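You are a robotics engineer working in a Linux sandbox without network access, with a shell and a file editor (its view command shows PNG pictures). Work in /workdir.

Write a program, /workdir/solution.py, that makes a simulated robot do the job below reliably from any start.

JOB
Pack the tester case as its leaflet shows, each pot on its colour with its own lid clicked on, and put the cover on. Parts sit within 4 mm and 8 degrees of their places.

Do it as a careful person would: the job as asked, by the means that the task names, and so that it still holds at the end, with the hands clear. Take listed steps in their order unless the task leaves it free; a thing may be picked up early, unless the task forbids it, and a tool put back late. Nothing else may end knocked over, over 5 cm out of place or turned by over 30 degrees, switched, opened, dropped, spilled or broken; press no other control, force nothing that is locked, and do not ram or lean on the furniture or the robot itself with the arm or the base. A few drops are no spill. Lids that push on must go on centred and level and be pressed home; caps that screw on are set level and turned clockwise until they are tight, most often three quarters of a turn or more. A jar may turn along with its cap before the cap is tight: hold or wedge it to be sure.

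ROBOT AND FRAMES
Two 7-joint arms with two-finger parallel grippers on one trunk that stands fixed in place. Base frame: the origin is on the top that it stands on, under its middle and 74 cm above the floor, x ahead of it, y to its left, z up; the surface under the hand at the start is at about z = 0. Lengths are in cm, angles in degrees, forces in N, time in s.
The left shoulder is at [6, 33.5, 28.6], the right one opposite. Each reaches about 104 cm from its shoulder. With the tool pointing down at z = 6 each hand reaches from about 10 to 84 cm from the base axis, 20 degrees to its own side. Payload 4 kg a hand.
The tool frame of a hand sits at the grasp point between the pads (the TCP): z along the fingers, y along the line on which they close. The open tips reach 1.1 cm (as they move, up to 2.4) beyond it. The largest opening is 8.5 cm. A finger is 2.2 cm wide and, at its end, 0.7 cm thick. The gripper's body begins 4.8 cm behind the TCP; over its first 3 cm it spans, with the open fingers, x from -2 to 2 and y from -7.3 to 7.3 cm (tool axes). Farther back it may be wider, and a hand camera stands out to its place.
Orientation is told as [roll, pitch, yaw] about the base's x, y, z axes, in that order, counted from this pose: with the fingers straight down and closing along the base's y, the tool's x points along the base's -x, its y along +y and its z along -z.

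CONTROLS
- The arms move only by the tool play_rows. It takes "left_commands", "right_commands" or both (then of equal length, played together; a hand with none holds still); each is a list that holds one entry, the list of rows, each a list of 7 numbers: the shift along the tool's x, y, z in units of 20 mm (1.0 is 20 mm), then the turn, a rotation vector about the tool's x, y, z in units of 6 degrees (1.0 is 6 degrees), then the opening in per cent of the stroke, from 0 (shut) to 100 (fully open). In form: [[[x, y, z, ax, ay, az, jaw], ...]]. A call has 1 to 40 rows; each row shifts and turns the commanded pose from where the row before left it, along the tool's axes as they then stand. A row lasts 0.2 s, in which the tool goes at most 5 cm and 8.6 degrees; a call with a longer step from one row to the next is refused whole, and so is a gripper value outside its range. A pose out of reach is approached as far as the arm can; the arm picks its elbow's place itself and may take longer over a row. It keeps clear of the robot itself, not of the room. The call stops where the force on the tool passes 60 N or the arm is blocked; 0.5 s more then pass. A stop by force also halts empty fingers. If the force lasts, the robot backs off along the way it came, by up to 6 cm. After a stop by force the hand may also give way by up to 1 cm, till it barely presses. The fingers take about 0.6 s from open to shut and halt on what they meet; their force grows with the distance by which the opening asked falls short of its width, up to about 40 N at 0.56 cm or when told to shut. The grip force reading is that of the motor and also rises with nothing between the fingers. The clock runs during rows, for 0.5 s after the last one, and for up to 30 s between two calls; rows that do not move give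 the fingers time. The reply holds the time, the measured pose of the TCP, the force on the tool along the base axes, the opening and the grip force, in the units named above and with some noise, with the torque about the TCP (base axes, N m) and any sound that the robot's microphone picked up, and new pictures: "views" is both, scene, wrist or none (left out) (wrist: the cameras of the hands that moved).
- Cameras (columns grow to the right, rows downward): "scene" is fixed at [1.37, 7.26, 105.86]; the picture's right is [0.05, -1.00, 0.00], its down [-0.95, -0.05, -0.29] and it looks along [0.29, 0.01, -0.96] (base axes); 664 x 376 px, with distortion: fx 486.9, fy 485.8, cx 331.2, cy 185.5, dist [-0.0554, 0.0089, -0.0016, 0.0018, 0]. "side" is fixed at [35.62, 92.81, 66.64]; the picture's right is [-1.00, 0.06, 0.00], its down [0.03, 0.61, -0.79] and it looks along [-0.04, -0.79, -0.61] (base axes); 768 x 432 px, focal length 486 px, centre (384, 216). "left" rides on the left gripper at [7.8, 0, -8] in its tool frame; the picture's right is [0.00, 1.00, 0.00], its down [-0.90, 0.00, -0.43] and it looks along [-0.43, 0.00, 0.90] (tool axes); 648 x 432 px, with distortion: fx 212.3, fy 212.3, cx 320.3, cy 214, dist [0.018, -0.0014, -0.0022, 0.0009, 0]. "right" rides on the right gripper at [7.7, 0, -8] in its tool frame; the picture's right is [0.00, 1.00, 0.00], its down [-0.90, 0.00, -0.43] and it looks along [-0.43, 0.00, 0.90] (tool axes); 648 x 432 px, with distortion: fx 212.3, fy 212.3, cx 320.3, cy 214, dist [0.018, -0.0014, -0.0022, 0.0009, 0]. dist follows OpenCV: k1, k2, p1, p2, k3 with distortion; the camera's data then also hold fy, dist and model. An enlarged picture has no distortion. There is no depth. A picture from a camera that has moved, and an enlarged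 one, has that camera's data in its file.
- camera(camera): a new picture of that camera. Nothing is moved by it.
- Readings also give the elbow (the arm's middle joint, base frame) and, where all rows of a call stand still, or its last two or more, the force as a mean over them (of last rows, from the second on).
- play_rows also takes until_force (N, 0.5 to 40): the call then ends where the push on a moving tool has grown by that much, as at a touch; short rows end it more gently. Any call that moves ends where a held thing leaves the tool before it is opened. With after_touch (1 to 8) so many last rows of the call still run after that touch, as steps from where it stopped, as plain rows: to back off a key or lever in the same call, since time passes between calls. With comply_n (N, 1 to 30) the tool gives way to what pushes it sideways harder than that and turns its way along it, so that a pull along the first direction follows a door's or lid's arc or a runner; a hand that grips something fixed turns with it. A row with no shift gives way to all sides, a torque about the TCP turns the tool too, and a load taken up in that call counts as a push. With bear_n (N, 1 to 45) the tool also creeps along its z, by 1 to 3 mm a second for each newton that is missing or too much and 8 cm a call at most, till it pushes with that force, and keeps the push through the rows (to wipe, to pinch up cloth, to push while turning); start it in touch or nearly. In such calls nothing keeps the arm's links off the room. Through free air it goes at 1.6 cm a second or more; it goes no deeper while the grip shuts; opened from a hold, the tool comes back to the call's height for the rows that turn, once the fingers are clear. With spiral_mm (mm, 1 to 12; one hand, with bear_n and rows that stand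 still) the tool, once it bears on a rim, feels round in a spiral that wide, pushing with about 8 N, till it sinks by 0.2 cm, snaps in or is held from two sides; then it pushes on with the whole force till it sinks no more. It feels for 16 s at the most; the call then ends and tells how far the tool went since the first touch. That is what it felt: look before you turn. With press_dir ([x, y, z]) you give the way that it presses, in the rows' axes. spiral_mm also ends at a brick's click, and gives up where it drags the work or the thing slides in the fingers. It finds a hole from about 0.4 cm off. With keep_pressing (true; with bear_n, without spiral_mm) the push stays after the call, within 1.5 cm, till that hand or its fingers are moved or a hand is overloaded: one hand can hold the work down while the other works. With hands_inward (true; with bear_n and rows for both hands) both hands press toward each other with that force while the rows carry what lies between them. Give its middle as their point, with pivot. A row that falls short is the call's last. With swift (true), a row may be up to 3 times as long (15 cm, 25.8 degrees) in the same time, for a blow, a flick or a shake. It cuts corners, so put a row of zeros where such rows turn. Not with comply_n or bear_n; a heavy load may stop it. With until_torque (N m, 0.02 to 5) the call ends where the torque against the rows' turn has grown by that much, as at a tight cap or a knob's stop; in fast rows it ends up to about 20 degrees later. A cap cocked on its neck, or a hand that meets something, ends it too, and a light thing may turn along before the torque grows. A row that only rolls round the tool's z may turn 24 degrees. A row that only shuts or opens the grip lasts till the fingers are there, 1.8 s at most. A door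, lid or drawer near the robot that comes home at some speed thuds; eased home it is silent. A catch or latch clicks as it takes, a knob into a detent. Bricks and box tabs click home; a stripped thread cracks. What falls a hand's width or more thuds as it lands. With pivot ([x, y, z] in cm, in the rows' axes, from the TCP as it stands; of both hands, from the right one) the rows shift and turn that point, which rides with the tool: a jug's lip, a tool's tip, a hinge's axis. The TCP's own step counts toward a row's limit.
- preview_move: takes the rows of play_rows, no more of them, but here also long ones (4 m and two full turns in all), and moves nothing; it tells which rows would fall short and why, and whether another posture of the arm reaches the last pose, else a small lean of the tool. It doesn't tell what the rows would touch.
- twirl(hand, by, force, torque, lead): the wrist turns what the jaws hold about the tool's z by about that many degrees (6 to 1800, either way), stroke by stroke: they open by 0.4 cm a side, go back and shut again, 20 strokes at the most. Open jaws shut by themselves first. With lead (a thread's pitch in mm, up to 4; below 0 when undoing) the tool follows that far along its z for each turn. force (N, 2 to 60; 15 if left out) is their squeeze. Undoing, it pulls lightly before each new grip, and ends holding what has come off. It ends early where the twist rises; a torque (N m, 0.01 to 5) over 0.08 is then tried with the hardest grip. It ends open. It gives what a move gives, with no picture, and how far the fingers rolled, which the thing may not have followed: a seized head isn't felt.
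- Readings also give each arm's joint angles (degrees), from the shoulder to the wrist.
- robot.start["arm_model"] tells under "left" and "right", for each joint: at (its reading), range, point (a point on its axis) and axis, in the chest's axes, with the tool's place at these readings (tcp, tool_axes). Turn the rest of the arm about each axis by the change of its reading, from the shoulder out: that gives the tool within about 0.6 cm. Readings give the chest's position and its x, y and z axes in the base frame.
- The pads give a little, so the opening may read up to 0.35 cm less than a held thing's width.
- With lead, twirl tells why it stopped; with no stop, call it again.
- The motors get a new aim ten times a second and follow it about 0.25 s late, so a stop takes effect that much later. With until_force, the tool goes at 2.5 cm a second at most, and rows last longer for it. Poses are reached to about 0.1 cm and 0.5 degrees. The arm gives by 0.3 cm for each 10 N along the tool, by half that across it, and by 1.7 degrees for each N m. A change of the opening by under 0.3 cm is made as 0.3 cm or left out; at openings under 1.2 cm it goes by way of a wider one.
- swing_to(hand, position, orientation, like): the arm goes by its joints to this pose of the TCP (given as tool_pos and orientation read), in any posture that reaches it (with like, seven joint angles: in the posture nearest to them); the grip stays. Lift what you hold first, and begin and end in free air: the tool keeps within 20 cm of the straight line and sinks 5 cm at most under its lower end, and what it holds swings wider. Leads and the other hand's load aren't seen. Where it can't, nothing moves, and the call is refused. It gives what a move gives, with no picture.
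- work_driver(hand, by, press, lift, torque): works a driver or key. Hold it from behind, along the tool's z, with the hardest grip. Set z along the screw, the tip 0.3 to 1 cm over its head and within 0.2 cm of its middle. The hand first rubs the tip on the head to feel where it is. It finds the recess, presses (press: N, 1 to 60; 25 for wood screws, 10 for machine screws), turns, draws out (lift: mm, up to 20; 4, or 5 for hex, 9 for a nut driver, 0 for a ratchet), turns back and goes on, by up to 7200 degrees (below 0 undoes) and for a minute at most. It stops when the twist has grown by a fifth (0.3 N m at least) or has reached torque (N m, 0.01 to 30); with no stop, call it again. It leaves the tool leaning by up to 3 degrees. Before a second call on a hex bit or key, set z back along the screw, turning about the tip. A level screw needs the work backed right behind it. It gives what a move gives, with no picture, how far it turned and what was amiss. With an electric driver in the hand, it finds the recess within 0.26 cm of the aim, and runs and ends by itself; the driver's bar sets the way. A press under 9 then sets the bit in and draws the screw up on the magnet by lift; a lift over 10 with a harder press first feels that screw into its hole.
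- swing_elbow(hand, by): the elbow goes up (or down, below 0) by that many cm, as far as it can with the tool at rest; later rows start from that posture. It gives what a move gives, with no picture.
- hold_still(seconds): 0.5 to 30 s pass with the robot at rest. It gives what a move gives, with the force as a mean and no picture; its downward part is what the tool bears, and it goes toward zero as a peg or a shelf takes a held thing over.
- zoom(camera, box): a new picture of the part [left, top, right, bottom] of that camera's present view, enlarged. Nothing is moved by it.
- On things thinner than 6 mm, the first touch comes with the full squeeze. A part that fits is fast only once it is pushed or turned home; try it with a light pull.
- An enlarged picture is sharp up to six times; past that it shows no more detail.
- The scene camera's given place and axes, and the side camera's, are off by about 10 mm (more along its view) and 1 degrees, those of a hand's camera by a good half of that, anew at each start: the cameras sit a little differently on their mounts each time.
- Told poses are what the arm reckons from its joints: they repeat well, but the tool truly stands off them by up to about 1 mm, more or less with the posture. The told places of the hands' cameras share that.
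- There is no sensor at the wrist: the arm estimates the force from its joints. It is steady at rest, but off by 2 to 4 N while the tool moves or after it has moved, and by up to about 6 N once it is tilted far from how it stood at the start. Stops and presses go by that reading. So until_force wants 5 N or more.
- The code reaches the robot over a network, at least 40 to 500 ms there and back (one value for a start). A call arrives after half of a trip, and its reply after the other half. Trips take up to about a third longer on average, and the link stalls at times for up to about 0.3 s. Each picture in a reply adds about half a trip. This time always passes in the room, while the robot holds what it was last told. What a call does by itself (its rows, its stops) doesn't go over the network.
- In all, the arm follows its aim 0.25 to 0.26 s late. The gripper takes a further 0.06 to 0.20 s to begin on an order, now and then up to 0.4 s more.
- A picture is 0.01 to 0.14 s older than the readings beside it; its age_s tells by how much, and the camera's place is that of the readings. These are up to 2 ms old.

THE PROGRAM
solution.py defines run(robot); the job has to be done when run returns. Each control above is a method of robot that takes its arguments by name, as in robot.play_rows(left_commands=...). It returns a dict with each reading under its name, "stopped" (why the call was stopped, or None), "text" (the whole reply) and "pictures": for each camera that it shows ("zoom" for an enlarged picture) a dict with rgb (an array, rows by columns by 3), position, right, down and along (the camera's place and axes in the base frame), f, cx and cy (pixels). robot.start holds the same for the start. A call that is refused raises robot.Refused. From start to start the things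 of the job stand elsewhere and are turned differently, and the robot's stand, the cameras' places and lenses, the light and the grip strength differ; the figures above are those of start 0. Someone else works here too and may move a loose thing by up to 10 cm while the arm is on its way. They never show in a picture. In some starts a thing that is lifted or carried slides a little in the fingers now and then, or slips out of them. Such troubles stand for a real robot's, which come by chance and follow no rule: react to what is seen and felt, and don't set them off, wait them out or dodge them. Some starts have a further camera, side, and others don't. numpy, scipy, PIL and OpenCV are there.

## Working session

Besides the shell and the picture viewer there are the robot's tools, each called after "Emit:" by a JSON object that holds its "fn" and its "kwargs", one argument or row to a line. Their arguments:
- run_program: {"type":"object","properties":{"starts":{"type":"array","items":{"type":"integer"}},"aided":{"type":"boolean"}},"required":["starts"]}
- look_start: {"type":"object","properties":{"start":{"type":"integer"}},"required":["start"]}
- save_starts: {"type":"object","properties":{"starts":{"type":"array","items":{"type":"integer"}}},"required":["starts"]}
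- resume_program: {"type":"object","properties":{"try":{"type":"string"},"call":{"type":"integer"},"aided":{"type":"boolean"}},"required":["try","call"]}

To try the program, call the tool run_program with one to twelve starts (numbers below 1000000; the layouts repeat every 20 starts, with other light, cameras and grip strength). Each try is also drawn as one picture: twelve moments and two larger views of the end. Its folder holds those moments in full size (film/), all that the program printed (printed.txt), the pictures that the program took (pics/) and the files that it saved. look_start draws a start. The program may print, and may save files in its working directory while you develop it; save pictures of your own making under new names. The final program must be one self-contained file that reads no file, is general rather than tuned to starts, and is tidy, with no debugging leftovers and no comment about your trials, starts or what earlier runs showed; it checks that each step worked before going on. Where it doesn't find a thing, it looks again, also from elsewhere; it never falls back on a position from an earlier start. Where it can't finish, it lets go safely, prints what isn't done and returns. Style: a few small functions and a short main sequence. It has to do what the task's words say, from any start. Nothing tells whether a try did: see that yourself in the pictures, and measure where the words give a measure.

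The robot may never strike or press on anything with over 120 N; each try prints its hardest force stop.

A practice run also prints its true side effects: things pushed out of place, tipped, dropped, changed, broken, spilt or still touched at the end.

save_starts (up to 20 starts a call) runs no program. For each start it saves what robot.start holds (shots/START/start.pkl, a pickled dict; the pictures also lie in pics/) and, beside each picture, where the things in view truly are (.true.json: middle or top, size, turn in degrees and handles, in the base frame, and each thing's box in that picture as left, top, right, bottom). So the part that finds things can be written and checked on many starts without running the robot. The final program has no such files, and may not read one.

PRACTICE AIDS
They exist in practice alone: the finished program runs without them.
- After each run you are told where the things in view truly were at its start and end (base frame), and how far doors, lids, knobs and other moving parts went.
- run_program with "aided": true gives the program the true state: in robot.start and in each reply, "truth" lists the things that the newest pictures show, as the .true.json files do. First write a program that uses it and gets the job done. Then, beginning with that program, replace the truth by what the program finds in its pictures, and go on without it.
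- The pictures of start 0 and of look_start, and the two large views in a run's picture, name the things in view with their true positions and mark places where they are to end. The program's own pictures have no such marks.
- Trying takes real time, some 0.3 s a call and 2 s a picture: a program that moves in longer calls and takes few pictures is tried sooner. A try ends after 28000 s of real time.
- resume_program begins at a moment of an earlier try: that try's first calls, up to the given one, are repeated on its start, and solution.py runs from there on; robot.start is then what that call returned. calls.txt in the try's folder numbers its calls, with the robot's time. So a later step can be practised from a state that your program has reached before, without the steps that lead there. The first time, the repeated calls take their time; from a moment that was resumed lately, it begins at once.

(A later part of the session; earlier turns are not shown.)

```bash
cd /workdir && cat src/e_bench.py src/f_finding.py
```

```text
# ---------------------------------------------------------------- the bench and moves over it

FLAT = np.diag([1, 1, 0, 0, 0, 1.])[[0, 1, 5]]
JOINT_MARGINS = np.array([10, 6, 10, 3, 10, 6, 12])
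HAND_POINTS = spread_points(finger_solids(FULL_GAP) + finger_solids(3) + PALM)
OPEN_SPACE = np.array([32, 0, 0])
PARKING = {'left': (2, 50, 30), 'right': (8, -44, 30)}


def fixture(*solids):
    return Shape([block((1, 1), (0, 1), .1, '', '')], solids)


class Bench:
    """All that is known of the room, and moves of the arms that keep clear of it."""

    def __init__(self, robot):
        self.arms, self.busy = [Arm(robot, 'left'), Arm(robot, 'right')], None
        self.board, self.case = Thing('board', board_shape(), frame([36, 10, 0])), Thing('case', case_shape())
        leaflets = np.vstack([box((16.7, 40), (-44, 44), (0,)), box((31.5, 40), (-44, 44), (27,))])
        walls = box((-99, 99), (-99, -60.1), (0, 150)), box((36, 99), (-99, 99), (0, 150))
        self.room = Thing('room', fixture(leaflets, *walls), self.board.pose)
        pole = np.vstack([cylinder(2.2, (9,), (-2.4, 0)), cylinder(2.2, (80,), (-17, 0))])
        self.stand = Thing('stand', fixture(cylinder(5, (0, 7)), box((-13, 7.5), (-3, 3), (6.5, 11)), pole), np.eye(4))
        self.fixed = [Thing('table', fixture(box((-99, 99), (-99, 99), (-9, 0))), np.eye(4)), self.room, self.stand]
        self.fixed += [Thing('base', fixture(cylinder(4.8, (0, 22)), cylinder(7, (22, 34))), frame(arm.places[0] * (1, 1, 0)))
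                       for arm in self.arms]
        self.parts = leaflet()

    def known(self):
        return [part for part in self.parts if part.pose is not None]

    def held_by(self, *holders):
        return [part for part in self.parts if part.holder in holders]

    def things(self):
        """All that stands on the table, as far as it is known."""
        return self.fixed[2:] + [self.case] * (self.case.pose is not None) + self.known()

    def clearance(self, tools, points, skip=()):
        """For each obstacle and tool pose, the least distance from these points of the hand."""
        world, gaps = carry(tools, points), []
        for thing in [self.fixed[0], self.board, self.room] + self.things():
            if thing not in [*skip, *self.held_by(*self.arms)]:
                corners, distance = thing.corners(), np.full(world.shape[:2], 4.)
                near = ((world > corners.min(0) - 4) & (world < corners.max(0) + 4)).all(-1)
                distance[near] = thing.distance(world[near]).clip(max=4)
                gaps.append(distance.min(1) - (thing in self.fixed[1:]))
        return np.array(gaps)

    def slack(self, arm, angles):
        """How well each posture keeps from the joints' limits, the room and the other arm; it is usable above 0."""
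        other = self.arms[arm is self.arms[0]]
        spheres, limits = arm.spheres(angles), np.minimum(angles - arm.limits[:, 0], arm.limits[:, 1] - angles)
        spacing = norm(spheres[:, :, None] - other.spheres(other.parked[None]), axis=-1) - LINK_RADII - LINK_RADII[:, None]
        room = np.minimum(self.room.distance(spheres), self.stand.distance(spheres)) - LINK_RADII
        return np.column_stack([(limits - JOINT_MARGINS) / 4, (angles[:, 5] - 8) / 4, room[:, 1:11] - 1,
                                spacing.min(2) - 3]).min(1)

    def postures(self, arm, tools):
        """The best joint angles for each tool pose, and their slack."""
        options = [arm.upright(tools, swivel) for swivel in (20, 50, -10)]
        slacks = np.array([np.where(reached, self.slack(arm, angles), -9) for angles, reached in options])
        best, index = slacks.clip(max=4).argmax(0), np.arange(len(tools))
        return np.array([angles for angles, _ in options])[best, index], slacks[best, index]

    def swing_is_free(self, arm, first, last, load, floor):
        angles = np.linspace(first, last, 4 + int(abs(last - first).max() / 5))
        tools, slack = arm.chain(angles)[0], self.slack(arm, angles)
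        stray = tools[:, :3, 3] - np.linspace(*tools[[0, -1], :3, 3], len(tools))
        gaps = self.clearance(tools, load).min(0)
        return (slack.min() >= min(0, slack[0] - .3) and gaps.min() >= min(1, gaps[0] - .2) and stray[:, 2].min() > -4
                and norm(stray, axis=1).max() < 17 and carry(tools, load)[..., 2].min() > floor - 1)

    def route(self, arm, start, goal, load=HAND_POINTS, floor=11):
        """Postures that lead from above the start posture to above the goal posture by free swings, or None."""
        tools = arm.chain(np.array([start, goal]))[0]
        for bend, extra in itertools.product((0, .01, .4, .8), (0, 3.5, 8, 16)):
            tops = np.array([raised(tool, max(0, floor + extra - carry(tool, load)[:, 2].min())) for tool in tools])
            stops, reached = arm.solve(tops, np.array([start, goal]), 5)
            if bend:
                via, middle = arm.chain(stops.mean(0)[None])[0], tops[:, :3, 3].mean(0)
                via[0, :3, 3] = middle + bend * (OPEN_SPACE - middle) * (1, 1, 0) + (0, 0, extra / 2)
                (angles,), (slack,) = self.postures(arm, via)
                stops, reached = np.insert(stops, 1, angles, 0), reached & (slack > 0)
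            if reached.all() and all(self.swing_is_free(arm, *leg, load, floor) for leg in zip(stops, stops[1:])):
                return stops

    def travel(self, arm, goal, opening=None, **load):
        """Lifts the hand, swings it across and lowers it to the goal."""
        stops = self.route(arm, arm.angles, self.postures(arm, goal[None])[0][0], **load)
        if stops is None:
            raise Trouble(f'the {arm.side} hand has no free way')
        lift = (arm.chain(np.array([arm.angles, stops[0]]))[0][:, 2, 3]) @ (-1, 1)
        if lift > .2:
            self.move(arm, [raised(arm.pose, lift)])
        for angles in stops[1:]:
            arm.swing(angles)
        self.move(arm, [goal], opening)

    def move(self, arm, path, opening=None):
        arm.play(path, opening, rest=1)
        if arm.reply['stopped'] or norm((arm.pose - path[-1])[:3, 3]) > 1:
            raise Trouble(f'the {arm.side} hand did not get through: {arm.reply["stopped"]}')

    def best_pose(self, arm, tools, costs=0):
        """The easiest of these poses in free air."""
        slack = np.minimum(self.postures(arm, tools)[1], self.clearance(tools, HAND_POINTS).min(0) * 2 - 3)
        if slack.max() < 0:
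            raise Trouble(f'the {arm.side} hand cannot get there')
        return tools[np.argmin(np.where(slack < 0, 99, costs + 2 * np.exp(-slack / 2)))]

    def park(self, arm):
        yaws = np.arange(90, 271, 45)
        self.travel(arm, self.best_pose(arm, self.board.pose @ frame(PARKING[arm.side]) @ about('z', yaws) @ DOWN, abs(yaws - 180) / 200))
        arm.parked, self.busy = arm.angles, None

    def use(self, arm):
        """Gets the other arm out of the way."""
        if self.busy not in (arm, None):
            self.park(self.busy)
        self.busy = arm

    def aim(self, arm, target, distance, yaw=180):
        """Brings the hand camera over the target."""
        self.use(arm)
        turns = np.array(list(itertools.product((0, -20, 20), (0, -20, 20), range(-150, 181, 30))))
        sight = carry(arm.camera_in_hand, distance * np.array([[0, -.24, .97]]))[0]
        tools = frame(target) @ about('z', yaw + turns[:, 2]) @ DOWN @ frame(turn=turns * (1, 1, 0)) @ frame(-sight)
        self.travel(arm, self.best_pose(arm, tools, abs(turns) @ (.04, .04, .02)), opening=FULL_GAP)

    def fit_case(self, views, reach):
        """Fits the case and what is packed in it to the views. Returns how well it fits; 0 if it is not there."""
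        case, old, cover = self.case, self.case.pose, self.parts[-1]
        if cover.pose is not None and cover.hides(views[0].eye, old[None, :3, 3], 0)[0]:
            views = [view.dehazed(case) for view in views]
        case.pose = frame(old[:3, 3] * (1, 1, 0), turn_of(old) * (0, 0, 1))
        freedom = np.diag([1, 1, .4, 0, 0, 3]) * reach + np.diag([0, 0, 0, 1, 1, 0]) * (reach >= 1)
        support = best_fit(case, views, self.things(), freedom, reach, self.held_by(case))
        self.case_fit = support, *agreement(case, views, self.things())
        if support + max(self.case_fit[2], 0) / 3 > .7:
            return support
        case.pose = old
        return 0

    def find_case(self, views):
        """Looks for the case by the colours of its wells. Returns how well it fits; 0 if it is not found."""
        case, old = self.case, self.case.pose
        spots = np.vstack([view.cast(view.blobs('blue'), FOAM_TOP) for view in views]) * (1, 1, 0)
        spots = spots[norm(spots - OPEN_SPACE, axis=1) < 45]
        if len(spots):
            poses = products(frame(spots), about('z', np.arange(0, 360, 15)) @ frame(np.negative(WELLS[4] + (0,))))
            poses = poses[np.argsort(-score(case.shape, poses, views))[:12]]
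            case.pose = search(case.shape, poses, views, FLAT * [[.8], [.8], [6]])
            support = self.fit_case(views, 1)
            if support > .5 and agreement(case, views, self.things())[0] > 40:
                return support
        case.pose = old
        return 0

    def find_board(self, views):
        board, freedom = self.board, FLAT * [[3], [3], [1]]
        board.pose = search(board.shape, board.pose[None], views, freedom)
        fit(board, views, self.things(), freedom, 1.5)
        self.room.pose = board.pose

    def calibrate(self, views):
        """Finds how the hand cameras sit on their mounts, from their views of the case."""
        case = self.case
        seen = [(view, view.project(case.corners()[:16])) for view in views if self.find_case([view]) > .7]
        if min(sum(view.arm is arm for view, _ in seen) for arm in self.arms) < 2:
            raise Trouble('the case cannot be made out')

        def misses(x):
            for arm, (shift, turn) in zip(self.arms, x[3:].reshape(2, 2, 3)):
                arm.mount = frame(shift, turn)
            case.pose = frame([*x[:2], 0], [0, 0, x[2]])
            return np.r_[np.ravel([(view.project(case.corners()[:16]) - pixels) / view.f for view, pixels in seen]) * 300, x[3:] * 3]

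        misses(least_squares(misses, np.r_[case.pose[:2, 3], turn_of(case.pose)[2], np.zeros(12)], loss='soft_l1').x)


# ---------------------------------------------------------------- finding the parts

YAWS = about('z', np.arange(0, 360, 20))
SURE = .7


def ground(bench, points):
    """The height of what lies under these points."""
    heights = np.zeros(points.shape[:-1])
    for thing, half, top in ((bench.board, (16.5, 42.5), BOARD_TOP), (bench.case, (9.5, 11.3), FOAM_TOP)):
        heights[(abs(carry(inv(thing.pose), points)[..., :2]) < half).all(-1)] = top
    return heights


def settled(bench, part, poses, loose=False):
    """The poses, raised or lowered till the part touches the ground. Loose, it may lie higher or in a well."""
    corners, poses = carry(poses, part.shape.corners), poses.copy()
    rise = (ground(bench, corners) - corners[..., 2]).max(-1)
    poses[..., 2, 3] += (rise - part.depth * (part.depth > 1)).clip(min=0) if loose else rise
    return poses


def sureness(bench, part, views, support):
    """From the share of its edges that are met and from its paints: how sure (up to 2) the part's pose is."""
    shown, agreed = agreement(part, views, bench.things())
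    return (support + agreed) * shown / (shown + 2) + .4 * part.shape.clear


def refit(bench, part, poses, views, spread=1.):
    """How sure the pose is that fits the views best near these, and that pose. At an edge the part may lean."""
    shape, old, middle = part.shape, part.pose, poses[0, :3, 3]
    ring, loose, turn = cylinder(1, (0,)), ground(bench, middle[None])[0] > BOARD_TOP, 25 / shape.radius
    uphill = ground(bench, middle + (shape.radius + spread / 2) * ring) @ ring
    tip = turn * (loose or norm(uphill) > .1)
    lean = np.r_[0, 0, 0, np.cross(uphill, (0, 0, 1))] * 2 * tip / (norm(uphill) + .01)
    freedom, results = np.diag([.3, .3, .05 + tip / 100 + loose / 3, tip / 2, tip / 2, turn / 2]), []
    for amount in (0, 1, -1, .7, 1.3):
        part.pose = search(shape, nudge(poses, amount * lean), views, np.diag([.7, .7, loose, tip * loose, tip * loose, turn]) * spread,
                           lambda poses: settled(bench, part, poses, loose))
        support = best_fit(part, views, bench.things(), freedom, max(.3, shape.radius / 20), tries=2 + 4 * shape.clear)
        results.append((sureness(bench, part, views, support), support, part.pose))
        if support > GOOD_FIT or results[0][0] < .4:
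            break
    part.pose = old
    sure, _, pose = max(results, key=lambda result: result[0] + result[1])
    return sure, pose


def vacant(bench, point, margin=.05):
    """Whether this point is over the table and in no known thing but the case."""
    x, y, _ = point - bench.board.pose[:3, 3]
    return (point[0] > -3 and x < 18 and abs(y) < 52
            and all(thing.distance(point[None])[0] > margin for thing in bench.things() if thing is not bench.case))


def seeing(bench, point, views):
    """The two views that show this point best."""
    others = [thing for thing in bench.things() if thing.distance(point[None])[0] > 0]
    views = [view for view in views if view.shows(point[None], None, others)[0]]
    return sorted(views, key=lambda view: norm(view.eye - point) / view.f)[:2]


def candidates(bench, part, views):
    """How sure the views are of a part like this one in various poses."""
    shape, spots, guesses = part.shape, [], []
    key = shape.dots[shape.dot_paints == shape.key].mean(0)
    height = (shape.corners[:, 2].max() + key[2]) / 2 - shape.corners[:, 2].min()
    for view in views:
        pixels = view.blobs(shape.key)
        pixels = pixels[norm((view.cast(pixels, FLOOR) - (bench.case.pose @ part.seat)[:3, 3])[:, :2], axis=1) > 1.5]
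        for spot in view.cast(pixels, ground(bench, view.cast(pixels, height + 2))[:, None] + height):
            if all(norm(spot - other) > 1.2 for other in spots) and vacant(bench, spot) and seeing(bench, spot, [view]):
                spots.append(spot)
    for spot in spots:
        best = seeing(bench, spot, views)
        for rest in part.rests:
            jitter = RANDOM.normal(0, .6, (6 * len(YAWS), 3))
            poses = settled(bench, part, frame(spot + jitter) @ np.tile(YAWS, (6, 1, 1)) @ rest @ frame(-key))
            scores = score(shape, poses, best)
            guesses.append((scores.max(), poses[np.argsort(-scores)[:5]], best))
    guesses = sorted(guesses, key=lambda guess: -guess[0])[:8]
    if part.last is not None and seeing(bench, part.last[:3, 3], views):
        guesses.append((1, part.last[None], seeing(bench, part.last[:3, 3], views)))
    found = [refit(bench, part, poses, best) for top, poses, best in guesses if top > 0]
    middles = np.array([(0, 0, 99)] + [other.pose[:3, 3] for other in bench.known() if other.holder is None])
    return [(sure, pose) for sure, pose in found
            if vacant(bench, pose[:3, 3], -.3) and Thing('', shape, pose).distance(middles).min() > 0]


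def look(bench, views):
    """Brings the belief in line with the views: checks the known things, then seeks the missing parts."""
    shown, agreed = agreement(bench.case, views, bench.things())
    if shown > 50 and agreed < .4:
        bench.find_case(views)
    for part in bench.known():
        shown, agreed = agreement(part, views, bench.things())
        if shown > 20 and part.holder is None:
            sure, pose = refit(bench, part, part.pose[None], seeing(bench, part.pose[:3, 3], views) or views, .3)
            if sure > SURE:
                part.pose = pose
            elif agreed < 0:
                part.forget()
    for least in (1.4, SURE):
        for part in sorted(bench.parts, key=lambda part: (len(part.rests), -part.shape.radius)):
            if part.pose is None and (least == SURE or len(part.rests) == 1):
                sure, pose = max(candidates(bench, part, views), key=lambda pair: pair[0], default=(0, None))
                if sure > least - .3 * part.shape.clear * (least > SURE):
                    part.pose, part.sure = pose, sure


def around(point, *halves):
    """The corners of a level rectangle round this point."""
    return point + box(*[(-half, half) for half in np.broadcast_to(halves, 2)], (0,))


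def survey(bench, target, yaw=180, distance=35):
    """Views of the table round the target, from the hand that gets there."""
    for arm in bench.arms[::1 if target[1] > -3 else -1]:
        try:
            bench.aim(arm, target, distance, yaw)
            return [arm.view(), arm.view(around(target, distance * .46, distance * .6))]
        except Trouble:
            continue
    return []


def stations(bench):
    """Points over which the hands look for parts, from right to left."""
    right, middle, left = carry(bench.board.pose, box((3,), (-27, 0, 27), (2,)))
    return [right, np.array([13, -17, 2]), np.array([13, 12, 2]), middle, left]


def circle_case(bench, arm):
    """Views of the case from four sides."""
    middle, (x, y, _), views = bench.case.pose[:3, 3], bench.case.pose[:3, 3] - arm.places[0], []
    sides = [(100, 30), (35, 21), (-35, 30), (-100, 21)]
    for side, distance in sides[::-1 if arm.angles[6] * arm.axes[0, 2] > 0 else 1]:
        bench.aim(arm, middle + (0, 0, FOAM_TOP), distance, 180 + np.degrees(np.arctan2(y, x)) - side)
        views.append(arm.view(around(middle + (0, 0, FOAM_TOP), 14)))
    return views


def get_bearings(bench):
    """Finds the case, the hand cameras' true places, the board and the parts."""
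    left, right = bench.arms
    for target in ((30, 12, 0), (30, 0, 0), (30, 24, 0)):
        bench.aim(left, target, 44)
        if bench.find_case([left.view()]):
            break
    else:
        raise Trouble('the case is not to be seen')
    bench.board.pose = bench.room.pose = frame(bench.case.pose[:3, 3] * (1, 1, 0) + (5.5, 0, 0))
    close, views = [], []
    for arm in (right, left):
        close += circle_case(bench, arm)
        for target in stations(bench):
            if (target[1] > -3) == (arm is left):
                views += survey(bench, target)
    bench.calibrate(views[::2] + close)
    bench.find_board(views[::2])
    look(bench, views)


def locate(bench, part):
    """Looks for a part whose place is not known: where it was last, then everywhere and from other sides."""
    targets = [(target, yaw, 35) for yaw in (180, 110, 250) for target in stations(bench)]
    if part.last is not None:
        targets = [(part.last[:3, 3] * (1, 1, 0), yaw, 28) for yaw in (180, 110)] + targets
    for target in targets:
        if part.pose is None:
            look(bench, survey(bench, *target))
    if part.pose is None:
        raise Trouble('it is not to be seen')
```

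```bash
cd /workdir && cat src/g_handling.py src/dev.py
```

```text
# ---------------------------------------------------------------- picking and placing

CARRY = 7.8
BACK = frame([0, 0, -3])


@functools.cache
def hand_points(*gaps):
    return spread_points([solid for gap in gaps for solid in finger_solids(gap)] + PALM)


def above(tool):
    return raised(tool @ BACK, 6)


def awkwardness(bench, part, tools, least):
    """For each arm and each tool pose at the part: a cost, infinite where the hand does not fit or reach."""
    costs, lean = np.full((2, len(tools)), np.inf), 180 - tilt(tools)
    usable = np.flatnonzero(lean < 65)
    gaps = bench.clearance(tools[usable], hand_points(part.width, part.width + .5), [part])
    usable, gaps = usable[gaps.min(0) > least], gaps[:, gaps.min(0) > least]
    crowding = 3 * (np.exp(-gaps[:2] / .08).sum(0) + np.exp(-gaps[2:] / .35).sum(0))
    for arm, row in zip(bench.arms, costs if len(usable) else ()):
        slack = bench.postures(arm, np.concatenate([tools[usable], above(tools[usable])]))[1].reshape(2, -1).min(0)
        stretch = norm(tools[usable, :3, 3] - arm.places[1], axis=1) / 30
        row[usable] = np.where(slack > 0, lean[usable] / 25 + crowding + stretch + 2 * np.exp(-slack / 1.5), np.inf)
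    return costs


def plan(bench, part, goals, whim):
    """The arm, the tool pose for the pick, and the part's pose at the goal; None if no grip serves both ends."""
    picks, places = products(part.pose @ part.symmetries, part.grips), products(goals, part.grips)
    taking, putting = awkwardness(bench, part, picks, .08), awkwardness(bench, part, places, .05)
    putting += norm(((places @ bench.arms[0].camera_in_hand) - bench.case.pose)[:, :2, 3], axis=1) / 12
    for arm, row in zip(bench.arms, taking):
        distance, angle = apart(arm.pose, above(picks))
        row += np.minimum(distance / 10 + angle / 40, 2.5) + angle / 400 if arm is bench.busy else 3.8
    taking, putting = [(costs + whim * RANDOM.random(costs.shape)).reshape(2, -1, len(part.grips)) for costs in (taking, putting)]
    total = taking.min(1) + putting.min(1) + apart(part.grips[0], part.grips)[0] + whim * RANDOM.random((2, len(part.grips)))
    side, grip = np.unravel_index(total.argmin(), total.shape)
    if np.isfinite(total.min()):
        symmetry, goal = part.symmetries[taking[side, :, grip].argmin()], goals[putting[side, :, grip].argmin()]
        return bench.arms[side], part.pose @ symmetry @ part.grips[grip], goal @ inv(symmetry)


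def free_spot(bench, part):
    """The part standing on the nearest place of the board that has room round it, in all its like poses."""
    yaw = np.degrees(np.arctan2(part.pose[1, 0], part.pose[0, 0]))
    grid = box(np.arange(-12, 11, 2), np.arange(-34, 35, 2), (0,))
    poses = settled(bench, part, frame(carry(bench.board.pose, grid), [0, 0, yaw]))
    room = bench.clearance(poses, part.shape.corners, [part, bench.board, bench.fixed[0]]).min(0)
    level = ground(bench, poses[:, :3, 3]) == BOARD_TOP
    return poses[np.argmax(room + 9 * level - apart(part.pose, poses)[0] / 25)] @ part.symmetries


def feel(arm, path, force=8, step=1.5, opening=None):
    """Moves gently along the path till the hand touches something. Returns how far from its end that was."""
    corners = [arm.pose, *path]
    arm.play(np.concatenate([line(*leg, step) for leg in zip(corners, corners[1:])]), opening, until_force=force)
    return apart(arm.pose, path[-1])[0]


def pick(bench, part, goals, whim):
    """Takes hold of the part in a way that suits one of the goals. Returns the arm and that goal, or None."""
    for visit in range(4):
        move = plan(bench, part, goals, whim * (visit == 0))
        if move is None:
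            return None
        arm, tool, goal = move
        distance, angle = apart(arm.pose, above(tool))
        if visit and arm is bench.busy and distance < 5 and angle < 50:
            break
        bench.use(arm)
        bench.travel(arm, above(tool), opening=part.width + 3)
        part.forget()
        look(bench, [arm.view(around(part.last[:3, 3], part.shape.radius + 5))])
        if part.pose is None:
            look(bench, [arm.view()])
        if part.pose is None:
            raise Trouble('it is no longer there')
    else:
        raise Trouble('it does not stay in its place')
    gaps = [bench.clearance(tool[None], hand_points(part.width + extra), [part]).min() for extra in (1.4, .9, .5)]
    opening = part.width + (1.4 if gaps[0] > .2 else .9 if gaps[1] > .15 else .5)
    bench.move(arm, [above(tool)], opening)
    short = feel(arm, [tool @ BACK, tool])
    if short > .6:
        raise Trouble('the fingers met something')
    if arm.reply['stopped']:
        arm.play([raised(arm.pose, .25)])
    arm.play([arm.pose], 0)
    if not -.6 < arm.gap - part.width < .5:
        part.forget()
        raise Trouble('the fingers did not close on it')
    part.pass_to(arm)
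    return arm, goal


def sight(bench, arm, part, views):
    """Measures how the part sits in the fingers."""
    if arm.gap < part.width - .7:
        raise Trouble('it has slipped out')
    turn = 14 / part.shape.radius
    slides = np.kron(np.eye(2), arm.pose[:3, :3].T) * np.c_[[.35, .05, .3, turn * (part.width > 2) / 2 + .3, turn, .5]]
    hint = search(part.shape, part.pose[None], views[-1:], slides * 1.5, weight=0)
    support = best_fit(part, views, bench.things(), slides, .35, tries=16, hint=hint, enough=.92)
    part.held_fit = support, *agreement(part, views, bench.things())
    if sureness(bench, part, views, support) < SURE:
        raise Trouble('it cannot be made out in the fingers')


def place(bench, arm, part, base, goal):
    """Sets the held part down at the goal, which is given relative to the case or the board."""
    def tool(height):
        return raised(base.pose @ goal @ inv(part.offset), height)

    def measure(reach):
        views = [arm.view(), arm.view(carry(part.pose, part.shape.corners[abs(part.shape.corners).max(1) < 6.5] * 1.4))]
        sight(bench, arm, part, views)
        if base is bench.case and not (bench.fit_case(views, reach) or bench.find_case(views[:1])):
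            raise Trouble('the case is not to be seen')

    high = CARRY - carry(base.pose @ goal, part.shape.corners)[:, 2].min()
    for _ in range(3):
        load = np.vstack([hand_points(part.width), carry(part.offset, part.shape.corners)])
        bench.travel(arm, tool(high), load=load, floor=CARRY)
        measure(.5)
        if apart(arm.pose, tool(high))[0] < 3:
            break
    for trial in range(4):
        if bench.clearance(tool(0)[None], hand_points(part.width + .3)).min() < -.1:
            raise Trouble('the fingers have no room there')
        if feel(arm, [tool((arm.pose - tool(0))[2, 3]), tool(part.depth + .8)]) > .5:
            raise Trouble('something is in the way')
        measure(.3)
        aside = frame(RANDOM.normal(0, .06 * trial, 3) * (1, 1, 0))
        feel(arm, [aside @ tool(part.depth + .6), aside @ tool(-.4)], 6, .2)
        proud = (arm.pose - tool(0))[2, 3]
        log('   proud', round(proud, 2), 'hold', P6(part.offset), np.round(part.held_fit, 2), 'case', P6(bench.case.pose), np.round(bench.case_fit, 2))
        if proud < .65 * min(part.depth, .85):
            return
        bench.move(arm, [raised(arm.pose, part.depth + .8 - proud)])
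    raise Trouble('it does not go in')


def let_go(bench, arm):
    """Opens the fingers a little and draws the hand back."""
    for part in bench.held_by(arm):
        part.pass_to(None)
    arm.play([arm.pose], max(arm.opening, arm.gap + .5))
    if arm.pose[2, 3] < 14:
        arm.play([arm.pose @ BACK, above(arm.pose)], rest=1)


def press_home(bench, arm, lid):
    """Presses on the middle of a lid with shut fingers. Tells whether it clicked or is as low as a shut lid."""
    top = (bench.case.pose @ lid.seat)[:3, 3] + (0, 0, .6)
    tools = frame(top) @ about('z', np.arange(0, 360, 15)) @ DOWN @ frame([0, 0, -tip_reach(0)])
    hover = bench.best_pose(arm, raised(tools, 5), apart(arm.pose, tools)[1] / 20)
    bench.move(arm, [hover], 0)
    feel(arm, [raised(hover, -3.8), *line(raised(hover, -3.8), raised(hover, -5.3), .25)], 6)
    touch = arm.pose[2, 3] - tools[0, 2, 3]
    if touch < .6:
        arm.play([arm.pose], rest=5, bear_n=30)
    proud = arm.pose[2, 3] - tools[0, 2, 3]
    log('   pressed', round(touch, 2), round(proud, 2), arm.snaps)
    arm.play([raised(hover, 2)], rest=1)
    return arm.snaps > 0 or abs(proud) < .12


def seat_errors(bench, part):
    """How far the part is from its seat, and the angle to each of its like poses there."""
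    distance, angles = apart(raised(bench.case.pose, .1) @ part.seat @ part.symmetries, part.pose)
    return distance[0], angles


def is_seated(bench, part):
    distance, angles = seat_errors(bench, part)
    return distance < .3 + .15 * part.clicks and angles.min() < (9 if len(angles) > 2 else 5)


def check(bench, arm, part):
    """Measures where a part lies that has just been put in; it is lost if it is not there."""
    views = [arm.view(around(part.pose[:3, 3], part.shape.radius + 7))]
    bench.fit_case(views, .3)
    support = best_fit(part, views, bench.things(), np.diag([.2, .2, .2, *[8 / part.shape.radius] * 3]), .4)
    sure = sureness(bench, part, views, support)
    log('   check', part.name, round(sure, 2), round(support, 2), P6(inv(bench.case.pose) @ part.pose), part.seat[:3, 3], np.round(bench.case_fit, 2))
    if sure < SURE:
        part.forget()


def set_aside(bench, part, whim):
    """Stands the part on a free spot of the board. Tells whether it could be taken."""
    held = pick(bench, part, free_spot(bench, part), whim)
    if held:
        place(bench, held[0], part, bench.board, inv(bench.board.pose) @ held[1])
        let_go(bench, held[0])
    return held


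def make_room(bench, part, whim):
    """Stands a part that no grip can bring into its seat, or else its nearest neighbour, on a free spot."""
    if not set_aside(bench, part, whim):
        neighbours = [other for other in bench.known() if other.holder is None and other is not part]
        if neighbours:
            set_aside(bench, min(neighbours, key=lambda other: other.distance(part.corners()).min()), whim)


def put_in(bench, part, whim):
    """One try at bringing the part into its seat, or at making that possible."""
    if is_seated(bench, part):
        arm = bench.arms[0] if bench.busy is None else bench.busy
        bench.aim(arm, part.pose[:3, 3], 20)
    else:
        held = pick(bench, part, bench.case.pose @ part.seat @ part.symmetries, whim)
        if held is None:
            return make_room(bench, part, whim)
        arm, goal = held
        arm.snaps = 0
        place(bench, arm, part, bench.case, inv(bench.case.pose) @ goal)
        let_go(bench, arm)
    if not (part.clicks and press_home(bench, arm, part)):
        check(bench, arm, part)
        if part.clicks or part.pose is None or not is_seated(bench, part):
            return
    part.holder, part.offset = bench.case, part.seat @ part.symmetries[seat_errors(bench, part)[1].argmin()]


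def recover(bench):
    """Empties the hand after a trouble: a part that is still held is stood on a free spot."""
    arm = bench.busy
    for part in bench.held_by(arm) if arm else ():
        try:
            if arm.gap > part.width - .7:
                spots = free_spot(bench, part)
                costs = awkwardness(bench, part, spots @ inv(part.offset), 0)[bench.arms.index(arm)]
                place(bench, arm, part, bench.board, inv(bench.board.pose) @ spots[costs.argmin()])
        except Trouble:
            feel(arm, [raised(arm.pose, -part.corners()[:, 2].min())])
        part.forget()
    if arm:
        let_go(bench, arm)


def pack(bench, part):
    """Tries till the part sits in its seat, and tells whether it does."""
    for attempt in range(8):
        if part.holder is not bench.case:
            try:
                log('PART', part.name, attempt, P6(part.pose))
                TAG[0] = part.name
                locate(bench, part)
                put_in(bench, part, min(attempt, 2))
            except Trouble as trouble:
                print(f'{part.name}: {trouble}')
                log('TROUBLE', trouble)
                recover(bench)
    return part.holder is bench.case


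def run(robot):
    bench = Bench(robot)
    try:
        get_bearings(bench)
        all(pack(bench, part) for part in bench.parts if not any(word in part.name for word in SKIP))
        bench.use(None)
    except Trouble as trouble:
        print(trouble)
    left = [part.name for part in bench.parts if part.holder is not bench.case]
    print('Not done: ' + ', '.join(left) if left else 'The case is packed and covered.')


# ================================================================ development only
import pickle, time, traceback
np.set_printoptions(precision=2, suppress=True, linewidth=220)
_log = open('log.txt', 'w')
def log(*a): print(*a, file=_log, flush=True)
def P6(p): return None if p is None else np.r_[p[:3, 3], turn_of(p)]
class Spy:
    def __init__(s, robot):
        s.robot, s.start, s.Refused, s.n, s.truth, s.t = robot, robot.start, robot.Refused, 0, {}, 0
    def __getattr__(s, name):
        def call(**k):
            r = getattr(s.robot, name)(**k); s.n += 1; s.t = r.get('time_s', s.t)
            s.last = r
            h = k.get('hand') or k.get('camera') or ('left' if 'left_commands' in k else 'right')
            rows = k.get(h + '_commands', [[]])[0]
            if name in ('play_rows', 'swing_to'):
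                log(f'  [{s.n}] {s.t:.1f} {name[:5]} {h[0]} n={len(rows)}', {a: b for a, b in k.items() if a in ('until_force', 'bear_n')} or '',
                    r[h + '_tool_pos'], r[h + '_orientation'], 'F', r[h + '_wrist_force'], 'gap', r[h + '_finger_gap'],
                    r['stopped'] or '', r.get('heard') or '')
            elif name == 'preview_move': log(f'  [{s.n}] preview', r['text'][:200])
            return r
        return call
_init = View.__init__
_count = itertools.count()
TAG = ['start']; SKIP = []
SPY = [None]; BENCH = []
def _view(self, picture, arm):
    _init(self, picture, arm)
    self.number = next(_count)
    rec = dict(picture, rgb=cv2.imencode('.jpg', picture['rgb'], [1, 97, cv2.IMWRITE_JPEG_SAMPLING_FACTOR, cv2.IMWRITE_JPEG_SAMPLING_FACTOR_444])[1], side=arm.side, pose=arm.pose, gap=arm.gap, mount=arm.mount, gains=arm.gains, tag=TAG[0],
               truth=getattr(SPY[0], 'last', {}).get('truth') if 'last' in SPY[0].__dict__ else None, call=SPY[0].n,
               belief=BENCH and dict(case=BENCH[0].case.pose, board=BENCH[0].board.pose, parts=[(p.pose, getattr(p.holder, 'side', getattr(p.holder, 'name', None)), p.last) for p in BENCH[0].parts]))
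    pickle.dump(rec, open(f'view{self.number:03d}.pkl', 'wb'))
    log(f'  view {self.number} {TAG[0]} f={self.f:.0f}')
View.__init__ = _view
_binit = Bench.__init__
def _bench(self, robot):
    _binit(self, robot); BENCH.append(self)
Bench.__init__ = _bench
_look = look
def look(bench, views):
    before = [p.pose for p in bench.parts]; t = time.time(); _look(bench, views)
    for p, b in zip(bench.parts, before):
        if b is None and p.pose is not None: log('   found', p.name, round(p.sure, 2), p.pose[:3, 3], 'tilt', tilt(p.pose).round(), '' if p.last is None else 'moved %.2f' % apart(p.last, p.pose)[0], true_of(p))
        if b is not None and p.pose is None: log('   lost', p.name)
    log('   look %.1fs missing' % (time.time() - t), [p.name for p in bench.parts if p.pose is None])
def true_of(p):
    T = SPY[0].__dict__.get('last', {}).get('truth') or []
    T = T.get('things', T) if isinstance(T, dict) else T
    n = {'cover': 'case cover', 'brush': 'mini brush', 'roller': 'mini roller'}.get(p.name, p.name.replace('pot', 'tester'))
    c = [t for t in T if t['name'] == n]
    if not c or p.pose is None: return ''
    t = min(c, key=lambda t: norm(t['centre'] - p.pose[:3, 3]))
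    return f"TRUE-err {p.pose[:3, 3] - t['centre']} tilt {min(tilt(p.pose), 180 - tilt(p.pose)):.0f}/{t['tilt']}"
_sight = sight
def sight(bench, arm, part, views):
    o = part.offset
    try: _sight(bench, arm, part, views)
    finally:
        d, a = apart(o, part.offset)
        log('   sight', 'SLID' * bool(d > .35 or a > 6), part.offset[:3, 3] - o[:3, 3], turn_of(part.offset @ inv(o)).round(), np.round(getattr(part, 'held_fit', 0), 2), true_of(part))
_run = run
def run(robot):
    robot = SPY[0] = Spy(robot)
    try: _run(robot)
    except Exception: log(traceback.format_exc()); print(traceback.format_exc()[-400:])
```

Emit:
{"fn": "run_program", "kwargs": {
  "starts": [20,21,22,25],
  "aided": true
}}

```text
start 20: the program ran to its end; ended at 1426 s after 631 calls; force stops 0; side effects: none; picture: runs/013_start20/film.png
truly, at the start (base frame, cm): red tester middle [32.7, -11.7, 2.9], turned -72.0 degrees; orange tester middle [10.4, 15.1, 2.0], turned -40.0 degrees; yellow tester middle [13.6, -23.1, 2.0], turned -15.0 degrees; green tester middle [9.1, 2.3, 2.0], turned 30.0 degrees; blue tester middle [35.6, -1.6, 2.9], turned 72.0 degrees; purple tester middle [14.5, -13.7, 2.0], turned -28.0 degrees; mini roller middle [51.5, 10.0, 3.4], turned 137.0 degrees; mini brush middle [45.7, 26.8, 1.5], turned -88.0 degrees; mini roller middle [45.0, 1.9, 3.4], turned -4.0 degrees; mini brush middle [50.7, 26.8, 1.5], turned -93.0 degrees; swatch book middle [45.0, 46.1, 1.6], turned -36.0 degrees; case cover middle [27.5, 45.0, 5.0], turned 92.0 degrees; red lid middle [33.3, -22.0, 1.5], turned -25.0 degrees; orange lid middle [42.5, -25.4, 1.5], turned -161.0 degrees; yellow lid middle [43.1, -4.3, 1.5], turned -92.0 degrees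; green lid middle [44.5, -10.6, 1.5], turned 51.0 degrees
truly, at the end (base frame, cm): red tester middle [38.6, 23.5, 3.9], turned 144.0 degrees; orange tester middle [38.6, 18.2, 3.9], turned -89.0 degrees; yellow tester middle [38.6, 12.8, 3.9], turned -134.0 degrees; green tester middle [33.2, 23.6, 3.9], turned 16.0 degrees; blue tester middle [33.2, 18.1, 3.9], turned -134.0 degrees; purple tester middle [33.2, 12.8, 3.9], turned -119.0 degrees; mini roller middle [38.6, 7.0, 4.4], turned -142.0 degrees; mini brush middle [24.2, 20.9, 3.9], turned -90.0 degrees; mini roller middle [33.2, 7.1, 4.4], turned -36.0 degrees; mini brush middle [50.7, 26.8, 1.5], turned -93.0 degrees; swatch book middle [28.2, 15.4, 4.0], turned -90.0 degrees; case cover middle [27.3, 45.4, 5.0], turned 91.0 degrees; red lid middle [38.6, 23.5, 5.7], turned 49.0 degrees; orange lid middle [38.6, 18.2, 5.7], turned 103.0 degrees; yellow lid middle [38.6, 12.8, 5.7], turned 0.0 degrees; green lid middle [33.2, 23.6, 5.7], turned 115.0 degrees
blue pot: the fingers did not close on it
blue pot: it is no longer there
blue pot: it is no longer there
orange lid: the fingers did not close on it
roller: it cannot be made out in the fingers
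swatch book: it does not go in
Not done: brush, brush, cover

start 21: the program ran to its end; ended at 401 s after 164 calls; force stops 0; side effects: none; picture: runs/013_start21/film.png
truly, at the start (base frame, cm): red tester middle [25.3, -26.1, 2.9], turned 49.0 degrees; orange tester middle [9.9, -7.7, 2.0], turned -68.0 degrees; yellow tester middle [31.4, -24.1, 2.9], turned -21.0 degrees; green tester middle [21.9, -3.4, 2.9], turned 174.0 degrees; blue tester middle [36.4, -4.7, 2.9], turned 161.0 degrees; purple tester middle [12.7, 17.2, 2.0], turned 154.0 degrees; mini roller middle [48.2, 13.3, 3.4], turned -90.0 degrees; mini brush middle [45.7, 26.8, 1.5], turned -88.0 degrees; mini roller middle [48.2, 6.3, 3.4], turned -90.0 degrees; mini brush middle [50.7, 26.8, 1.5], turned -93.0 degrees; swatch book middle [50.6, 42.4, 1.6], turned 85.0 degrees; case cover middle [27.9, 50.0, 5.0], turned 47.0 degrees; red lid middle [38.3, -22.0, 1.5], turned -123.0 degrees; orange lid middle [36.0, -15.8, 1.5], turned 91.0 degrees; yellow lid middle [50.1, 0.8, 1.5], turned 26.0 degrees; green lid middle [43.2, -28.4, 1.2], turned 16.0 degrees
truly, at the end (base frame, cm): red tester middle [38.5, 23.4, 3.9], turned 80.0 degrees; orange tester middle [38.5, 18.1, 3.9], turned -176.0 degrees; yellow tester middle [38.5, 12.7, 3.9], turned 133.0 degrees; green tester middle [21.9, -3.4, 2.9], turned 174.0 degrees; blue tester middle [36.4, -4.7, 2.9], turned 161.0 degrees; purple tester middle [12.7, 17.2, 2.0], turned 154.0 degrees; mini roller middle [48.2, 13.3, 3.4], turned -90.0 degrees; mini brush middle [45.7, 26.8, 1.5], turned -88.0 degrees; mini roller middle [48.2, 6.3, 3.4], turned -90.0 degrees; mini brush middle [50.7, 26.8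, 1.5], turned -93.0 degrees; swatch book middle [50.6, 42.4, 1.6], turned 85.0 degrees; case cover middle [27.9, 50.0, 5.0], turned 47.0 degrees; red lid middle [38.3, -22.0, 1.5], turned -123.0 degrees; orange lid middle [36.0, -15.8, 1.5], turned 91.0 degrees; yellow lid middle [50.1, 0.8, 1.5], turned 26.0 degrees; green lid middle [43.2, -28.4, 1.2], turned 16.0 degrees
red pot: the fingers have no room there
yellow pot: the fingers have no room there
green pot: it is no longer there
green pot: the right hand cannot get there
green pot: the right hand cannot get there
green pot: the right hand cannot get there
green pot: the right hand cannot get there
green pot: the right hand cannot get there
green pot: the right hand cannot get there
green pot: the right hand cannot get there
the right hand cannot get there
Not done: green pot, blue pot, purple pot, red lid, orange lid, yellow lid, green lid, blue lid, purple lid, roller, roller, swatch book, brush, brush, cover

start 22: the program ran to its end; ended at 941 s after 448 calls; force stops 0; side effects: none; picture: runs/013_start22/film.png
truly, at the start (base frame, cm): red tester middle [22.0, -31.8, 2.9], turned -126.0 degrees; orange tester middle [7.0, 6.3, 2.0], turned -149.0 degrees; yellow tester middle [26.2, -18.6, 2.9], turned -135.0 degrees; green tester middle [18.0, -25.3, 2.9], turned -149.0 degrees; blue tester middle [29.3, -10.2, 2.9], turned -1.0 degrees; purple tester middle [13.9, -14.0, 2.4], turned 63.0 degrees; mini roller middle [43.2, 8.3, 3.4], turned -90.0 degrees; mini brush middle [29.8, 28.7, 1.5], turned 141.0 degrees; mini roller middle [41.6, 1.3, 3.4], turned 135.0 degrees; mini brush middle [45.7, 21.8, 1.5], turned -93.0 degrees; swatch book middle [43.2, 40.3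, 1.6], turned -93.0 degrees; case cover middle [24.8, 46.2, 4.9], turned -173.0 degrees; red lid middle [43.8, -21.9, 1.5], turned -77.0 degrees; orange lid middle [28.1, -24.8, 1.5], turned 163.0 degrees; yellow lid middle [43.7, -8.7, 1.5], turned -90.0 degrees; green lid middle [34.3, -18.4, 1.5], turned -2.0 degrees
truly, at the end (base frame, cm): red tester middle [33.5, 18.6, 3.9], turned 53.0 degrees; orange tester middle [33.6, 13.2, 3.9], turned 9.0 degrees; yellow tester middle [33.5, 7.8, 3.9], turned 106.0 degrees; green tester middle [28.1, 18.6, 3.9], turned 23.0 degrees; blue tester middle [28.1, 13.2, 3.9], turned 128.0 degrees; purple tester middle [28.2, 7.9, 3.9], turned -147.0 degrees; mini roller middle [33.5, 2.1, 4.4], turned -106.0 degrees; mini brush middle [19.0, 4.9, 3.9], turned -90.0 degrees; mini roller middle [28.2, 2.1, 4.4], turned 104.0 degrees; mini brush middle [19.0, 15.9, 3.9], turned -90.0 degrees; swatch book middle [23.1, 10.4, 4.0], turned -90.0 degrees; case cover middle [26.8, 10.4, 6.0], turned 90.0 degrees; red lid middle [33.5, 18.6, 5.7], turned 79.0 degrees; orange lid middle [33.6, 13.2, 5.7], turned -147.0 degrees; yellow lid middle [33.5, 7.8, 5.7], turned -177.0 degrees; green lid middle [28.1, 18.6, 5.7], turned 175.0 degrees
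swatch book: the left hand did not get through: stopped in row 3 (left hand): the held thing left the tool; the commanded pose is now the measured one
The case is packed and covered.

start 25: the program ran to its end; ended at 1188 s after 638 calls; force stops 0; side effects: none; picture: runs/013_start25/film.png
truly, at the start (base frame, cm): red tester middle [31.4, -17.2, 2.9], turned 32.0 degrees; orange tester middle [15.4, 10.8, 2.0], turned 0.0 degrees; yellow tester middle [31.3, -24.6, 2.9], turned 77.0 degrees; green tester middle [14.4, -14.5, 2.0], turned -27.0 degrees; blue tester middle [31.8, -4.1, 2.9], turned 94.0 degrees; purple tester middle [14.9, 3.1, 2.0], turned -129.0 degrees; mini roller middle [46.4, 16.8, 3.4], turned -136.0 degrees; mini brush middle [45.7, 26.8, 1.5], turned -88.0 degrees; mini roller middle [45.2, 2.8, 3.4], turned -90.0 degrees; mini brush middle [52.2, 4.0, 1.5], turned 83.0 degrees; swatch book middle [47.2, 54.0, 1.6], turned 86.0 degrees; case cover middle [28.2, 48.4, 5.0], turned -19.0 degrees; red lid middle [39.5, -28.1, 1.2], turned 163.0 degrees; orange lid middle [46.8, -25.2, 1.5], turned 15.0 degrees; yellow lid middle [50.9, -5.2, 1.5], turned 60.0 degrees; green lid middle [38.4, -21.0, 1.5], turned 143.0 degrees
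truly, at the end (base frame, cm): red tester middle [38.6, 23.6, 3.9], turned -104.0 degrees; orange tester middle [38.6, 18.2, 3.9], turned -30.0 degrees; yellow tester middle [38.5, 12.7, 3.9], turned -159.0 degrees; green tester middle [33.2, 23.6, 3.9], turned -148.0 degrees; blue tester middle [33.2, 18.2, 3.9], turned 109.0 degrees; purple tester middle [33.2, 12.8, 3.9], turned -138.0 degrees; mini roller middle [38.6, 7.0, 4.4], turned -161.0 degrees; mini brush middle [24.0, 20.9, 3.9], turned -91.0 degrees; mini roller middle [33.2, 7.1, 4.4], turned -120.0 degrees; mini brush middle [52.2, 4.0, 1.5], turned 83.0 degrees; swatch book middle [28.2, 15.4, 4.0], turned -90.0 degrees; case cover middle [29.2, 48.3, 5.0], turned -19.0 degrees; red lid middle [38.6, 23.6, 5.7], turned -72.0 degrees; orange lid middle [38.6, 18.2, 5.7], turned 48.0 degrees; yellow lid middle [38.5, 12.7, 5.7], turned 9.0 degrees; green lid middle [33.2, 23.6, 5.7], turned 15.0 degrees
orange lid: the fingers did not close on it
orange lid: it does not go in
swatch book: the fingers did not close on it
swatch book: the fingers did not close on it
Not done: brush, cover
```

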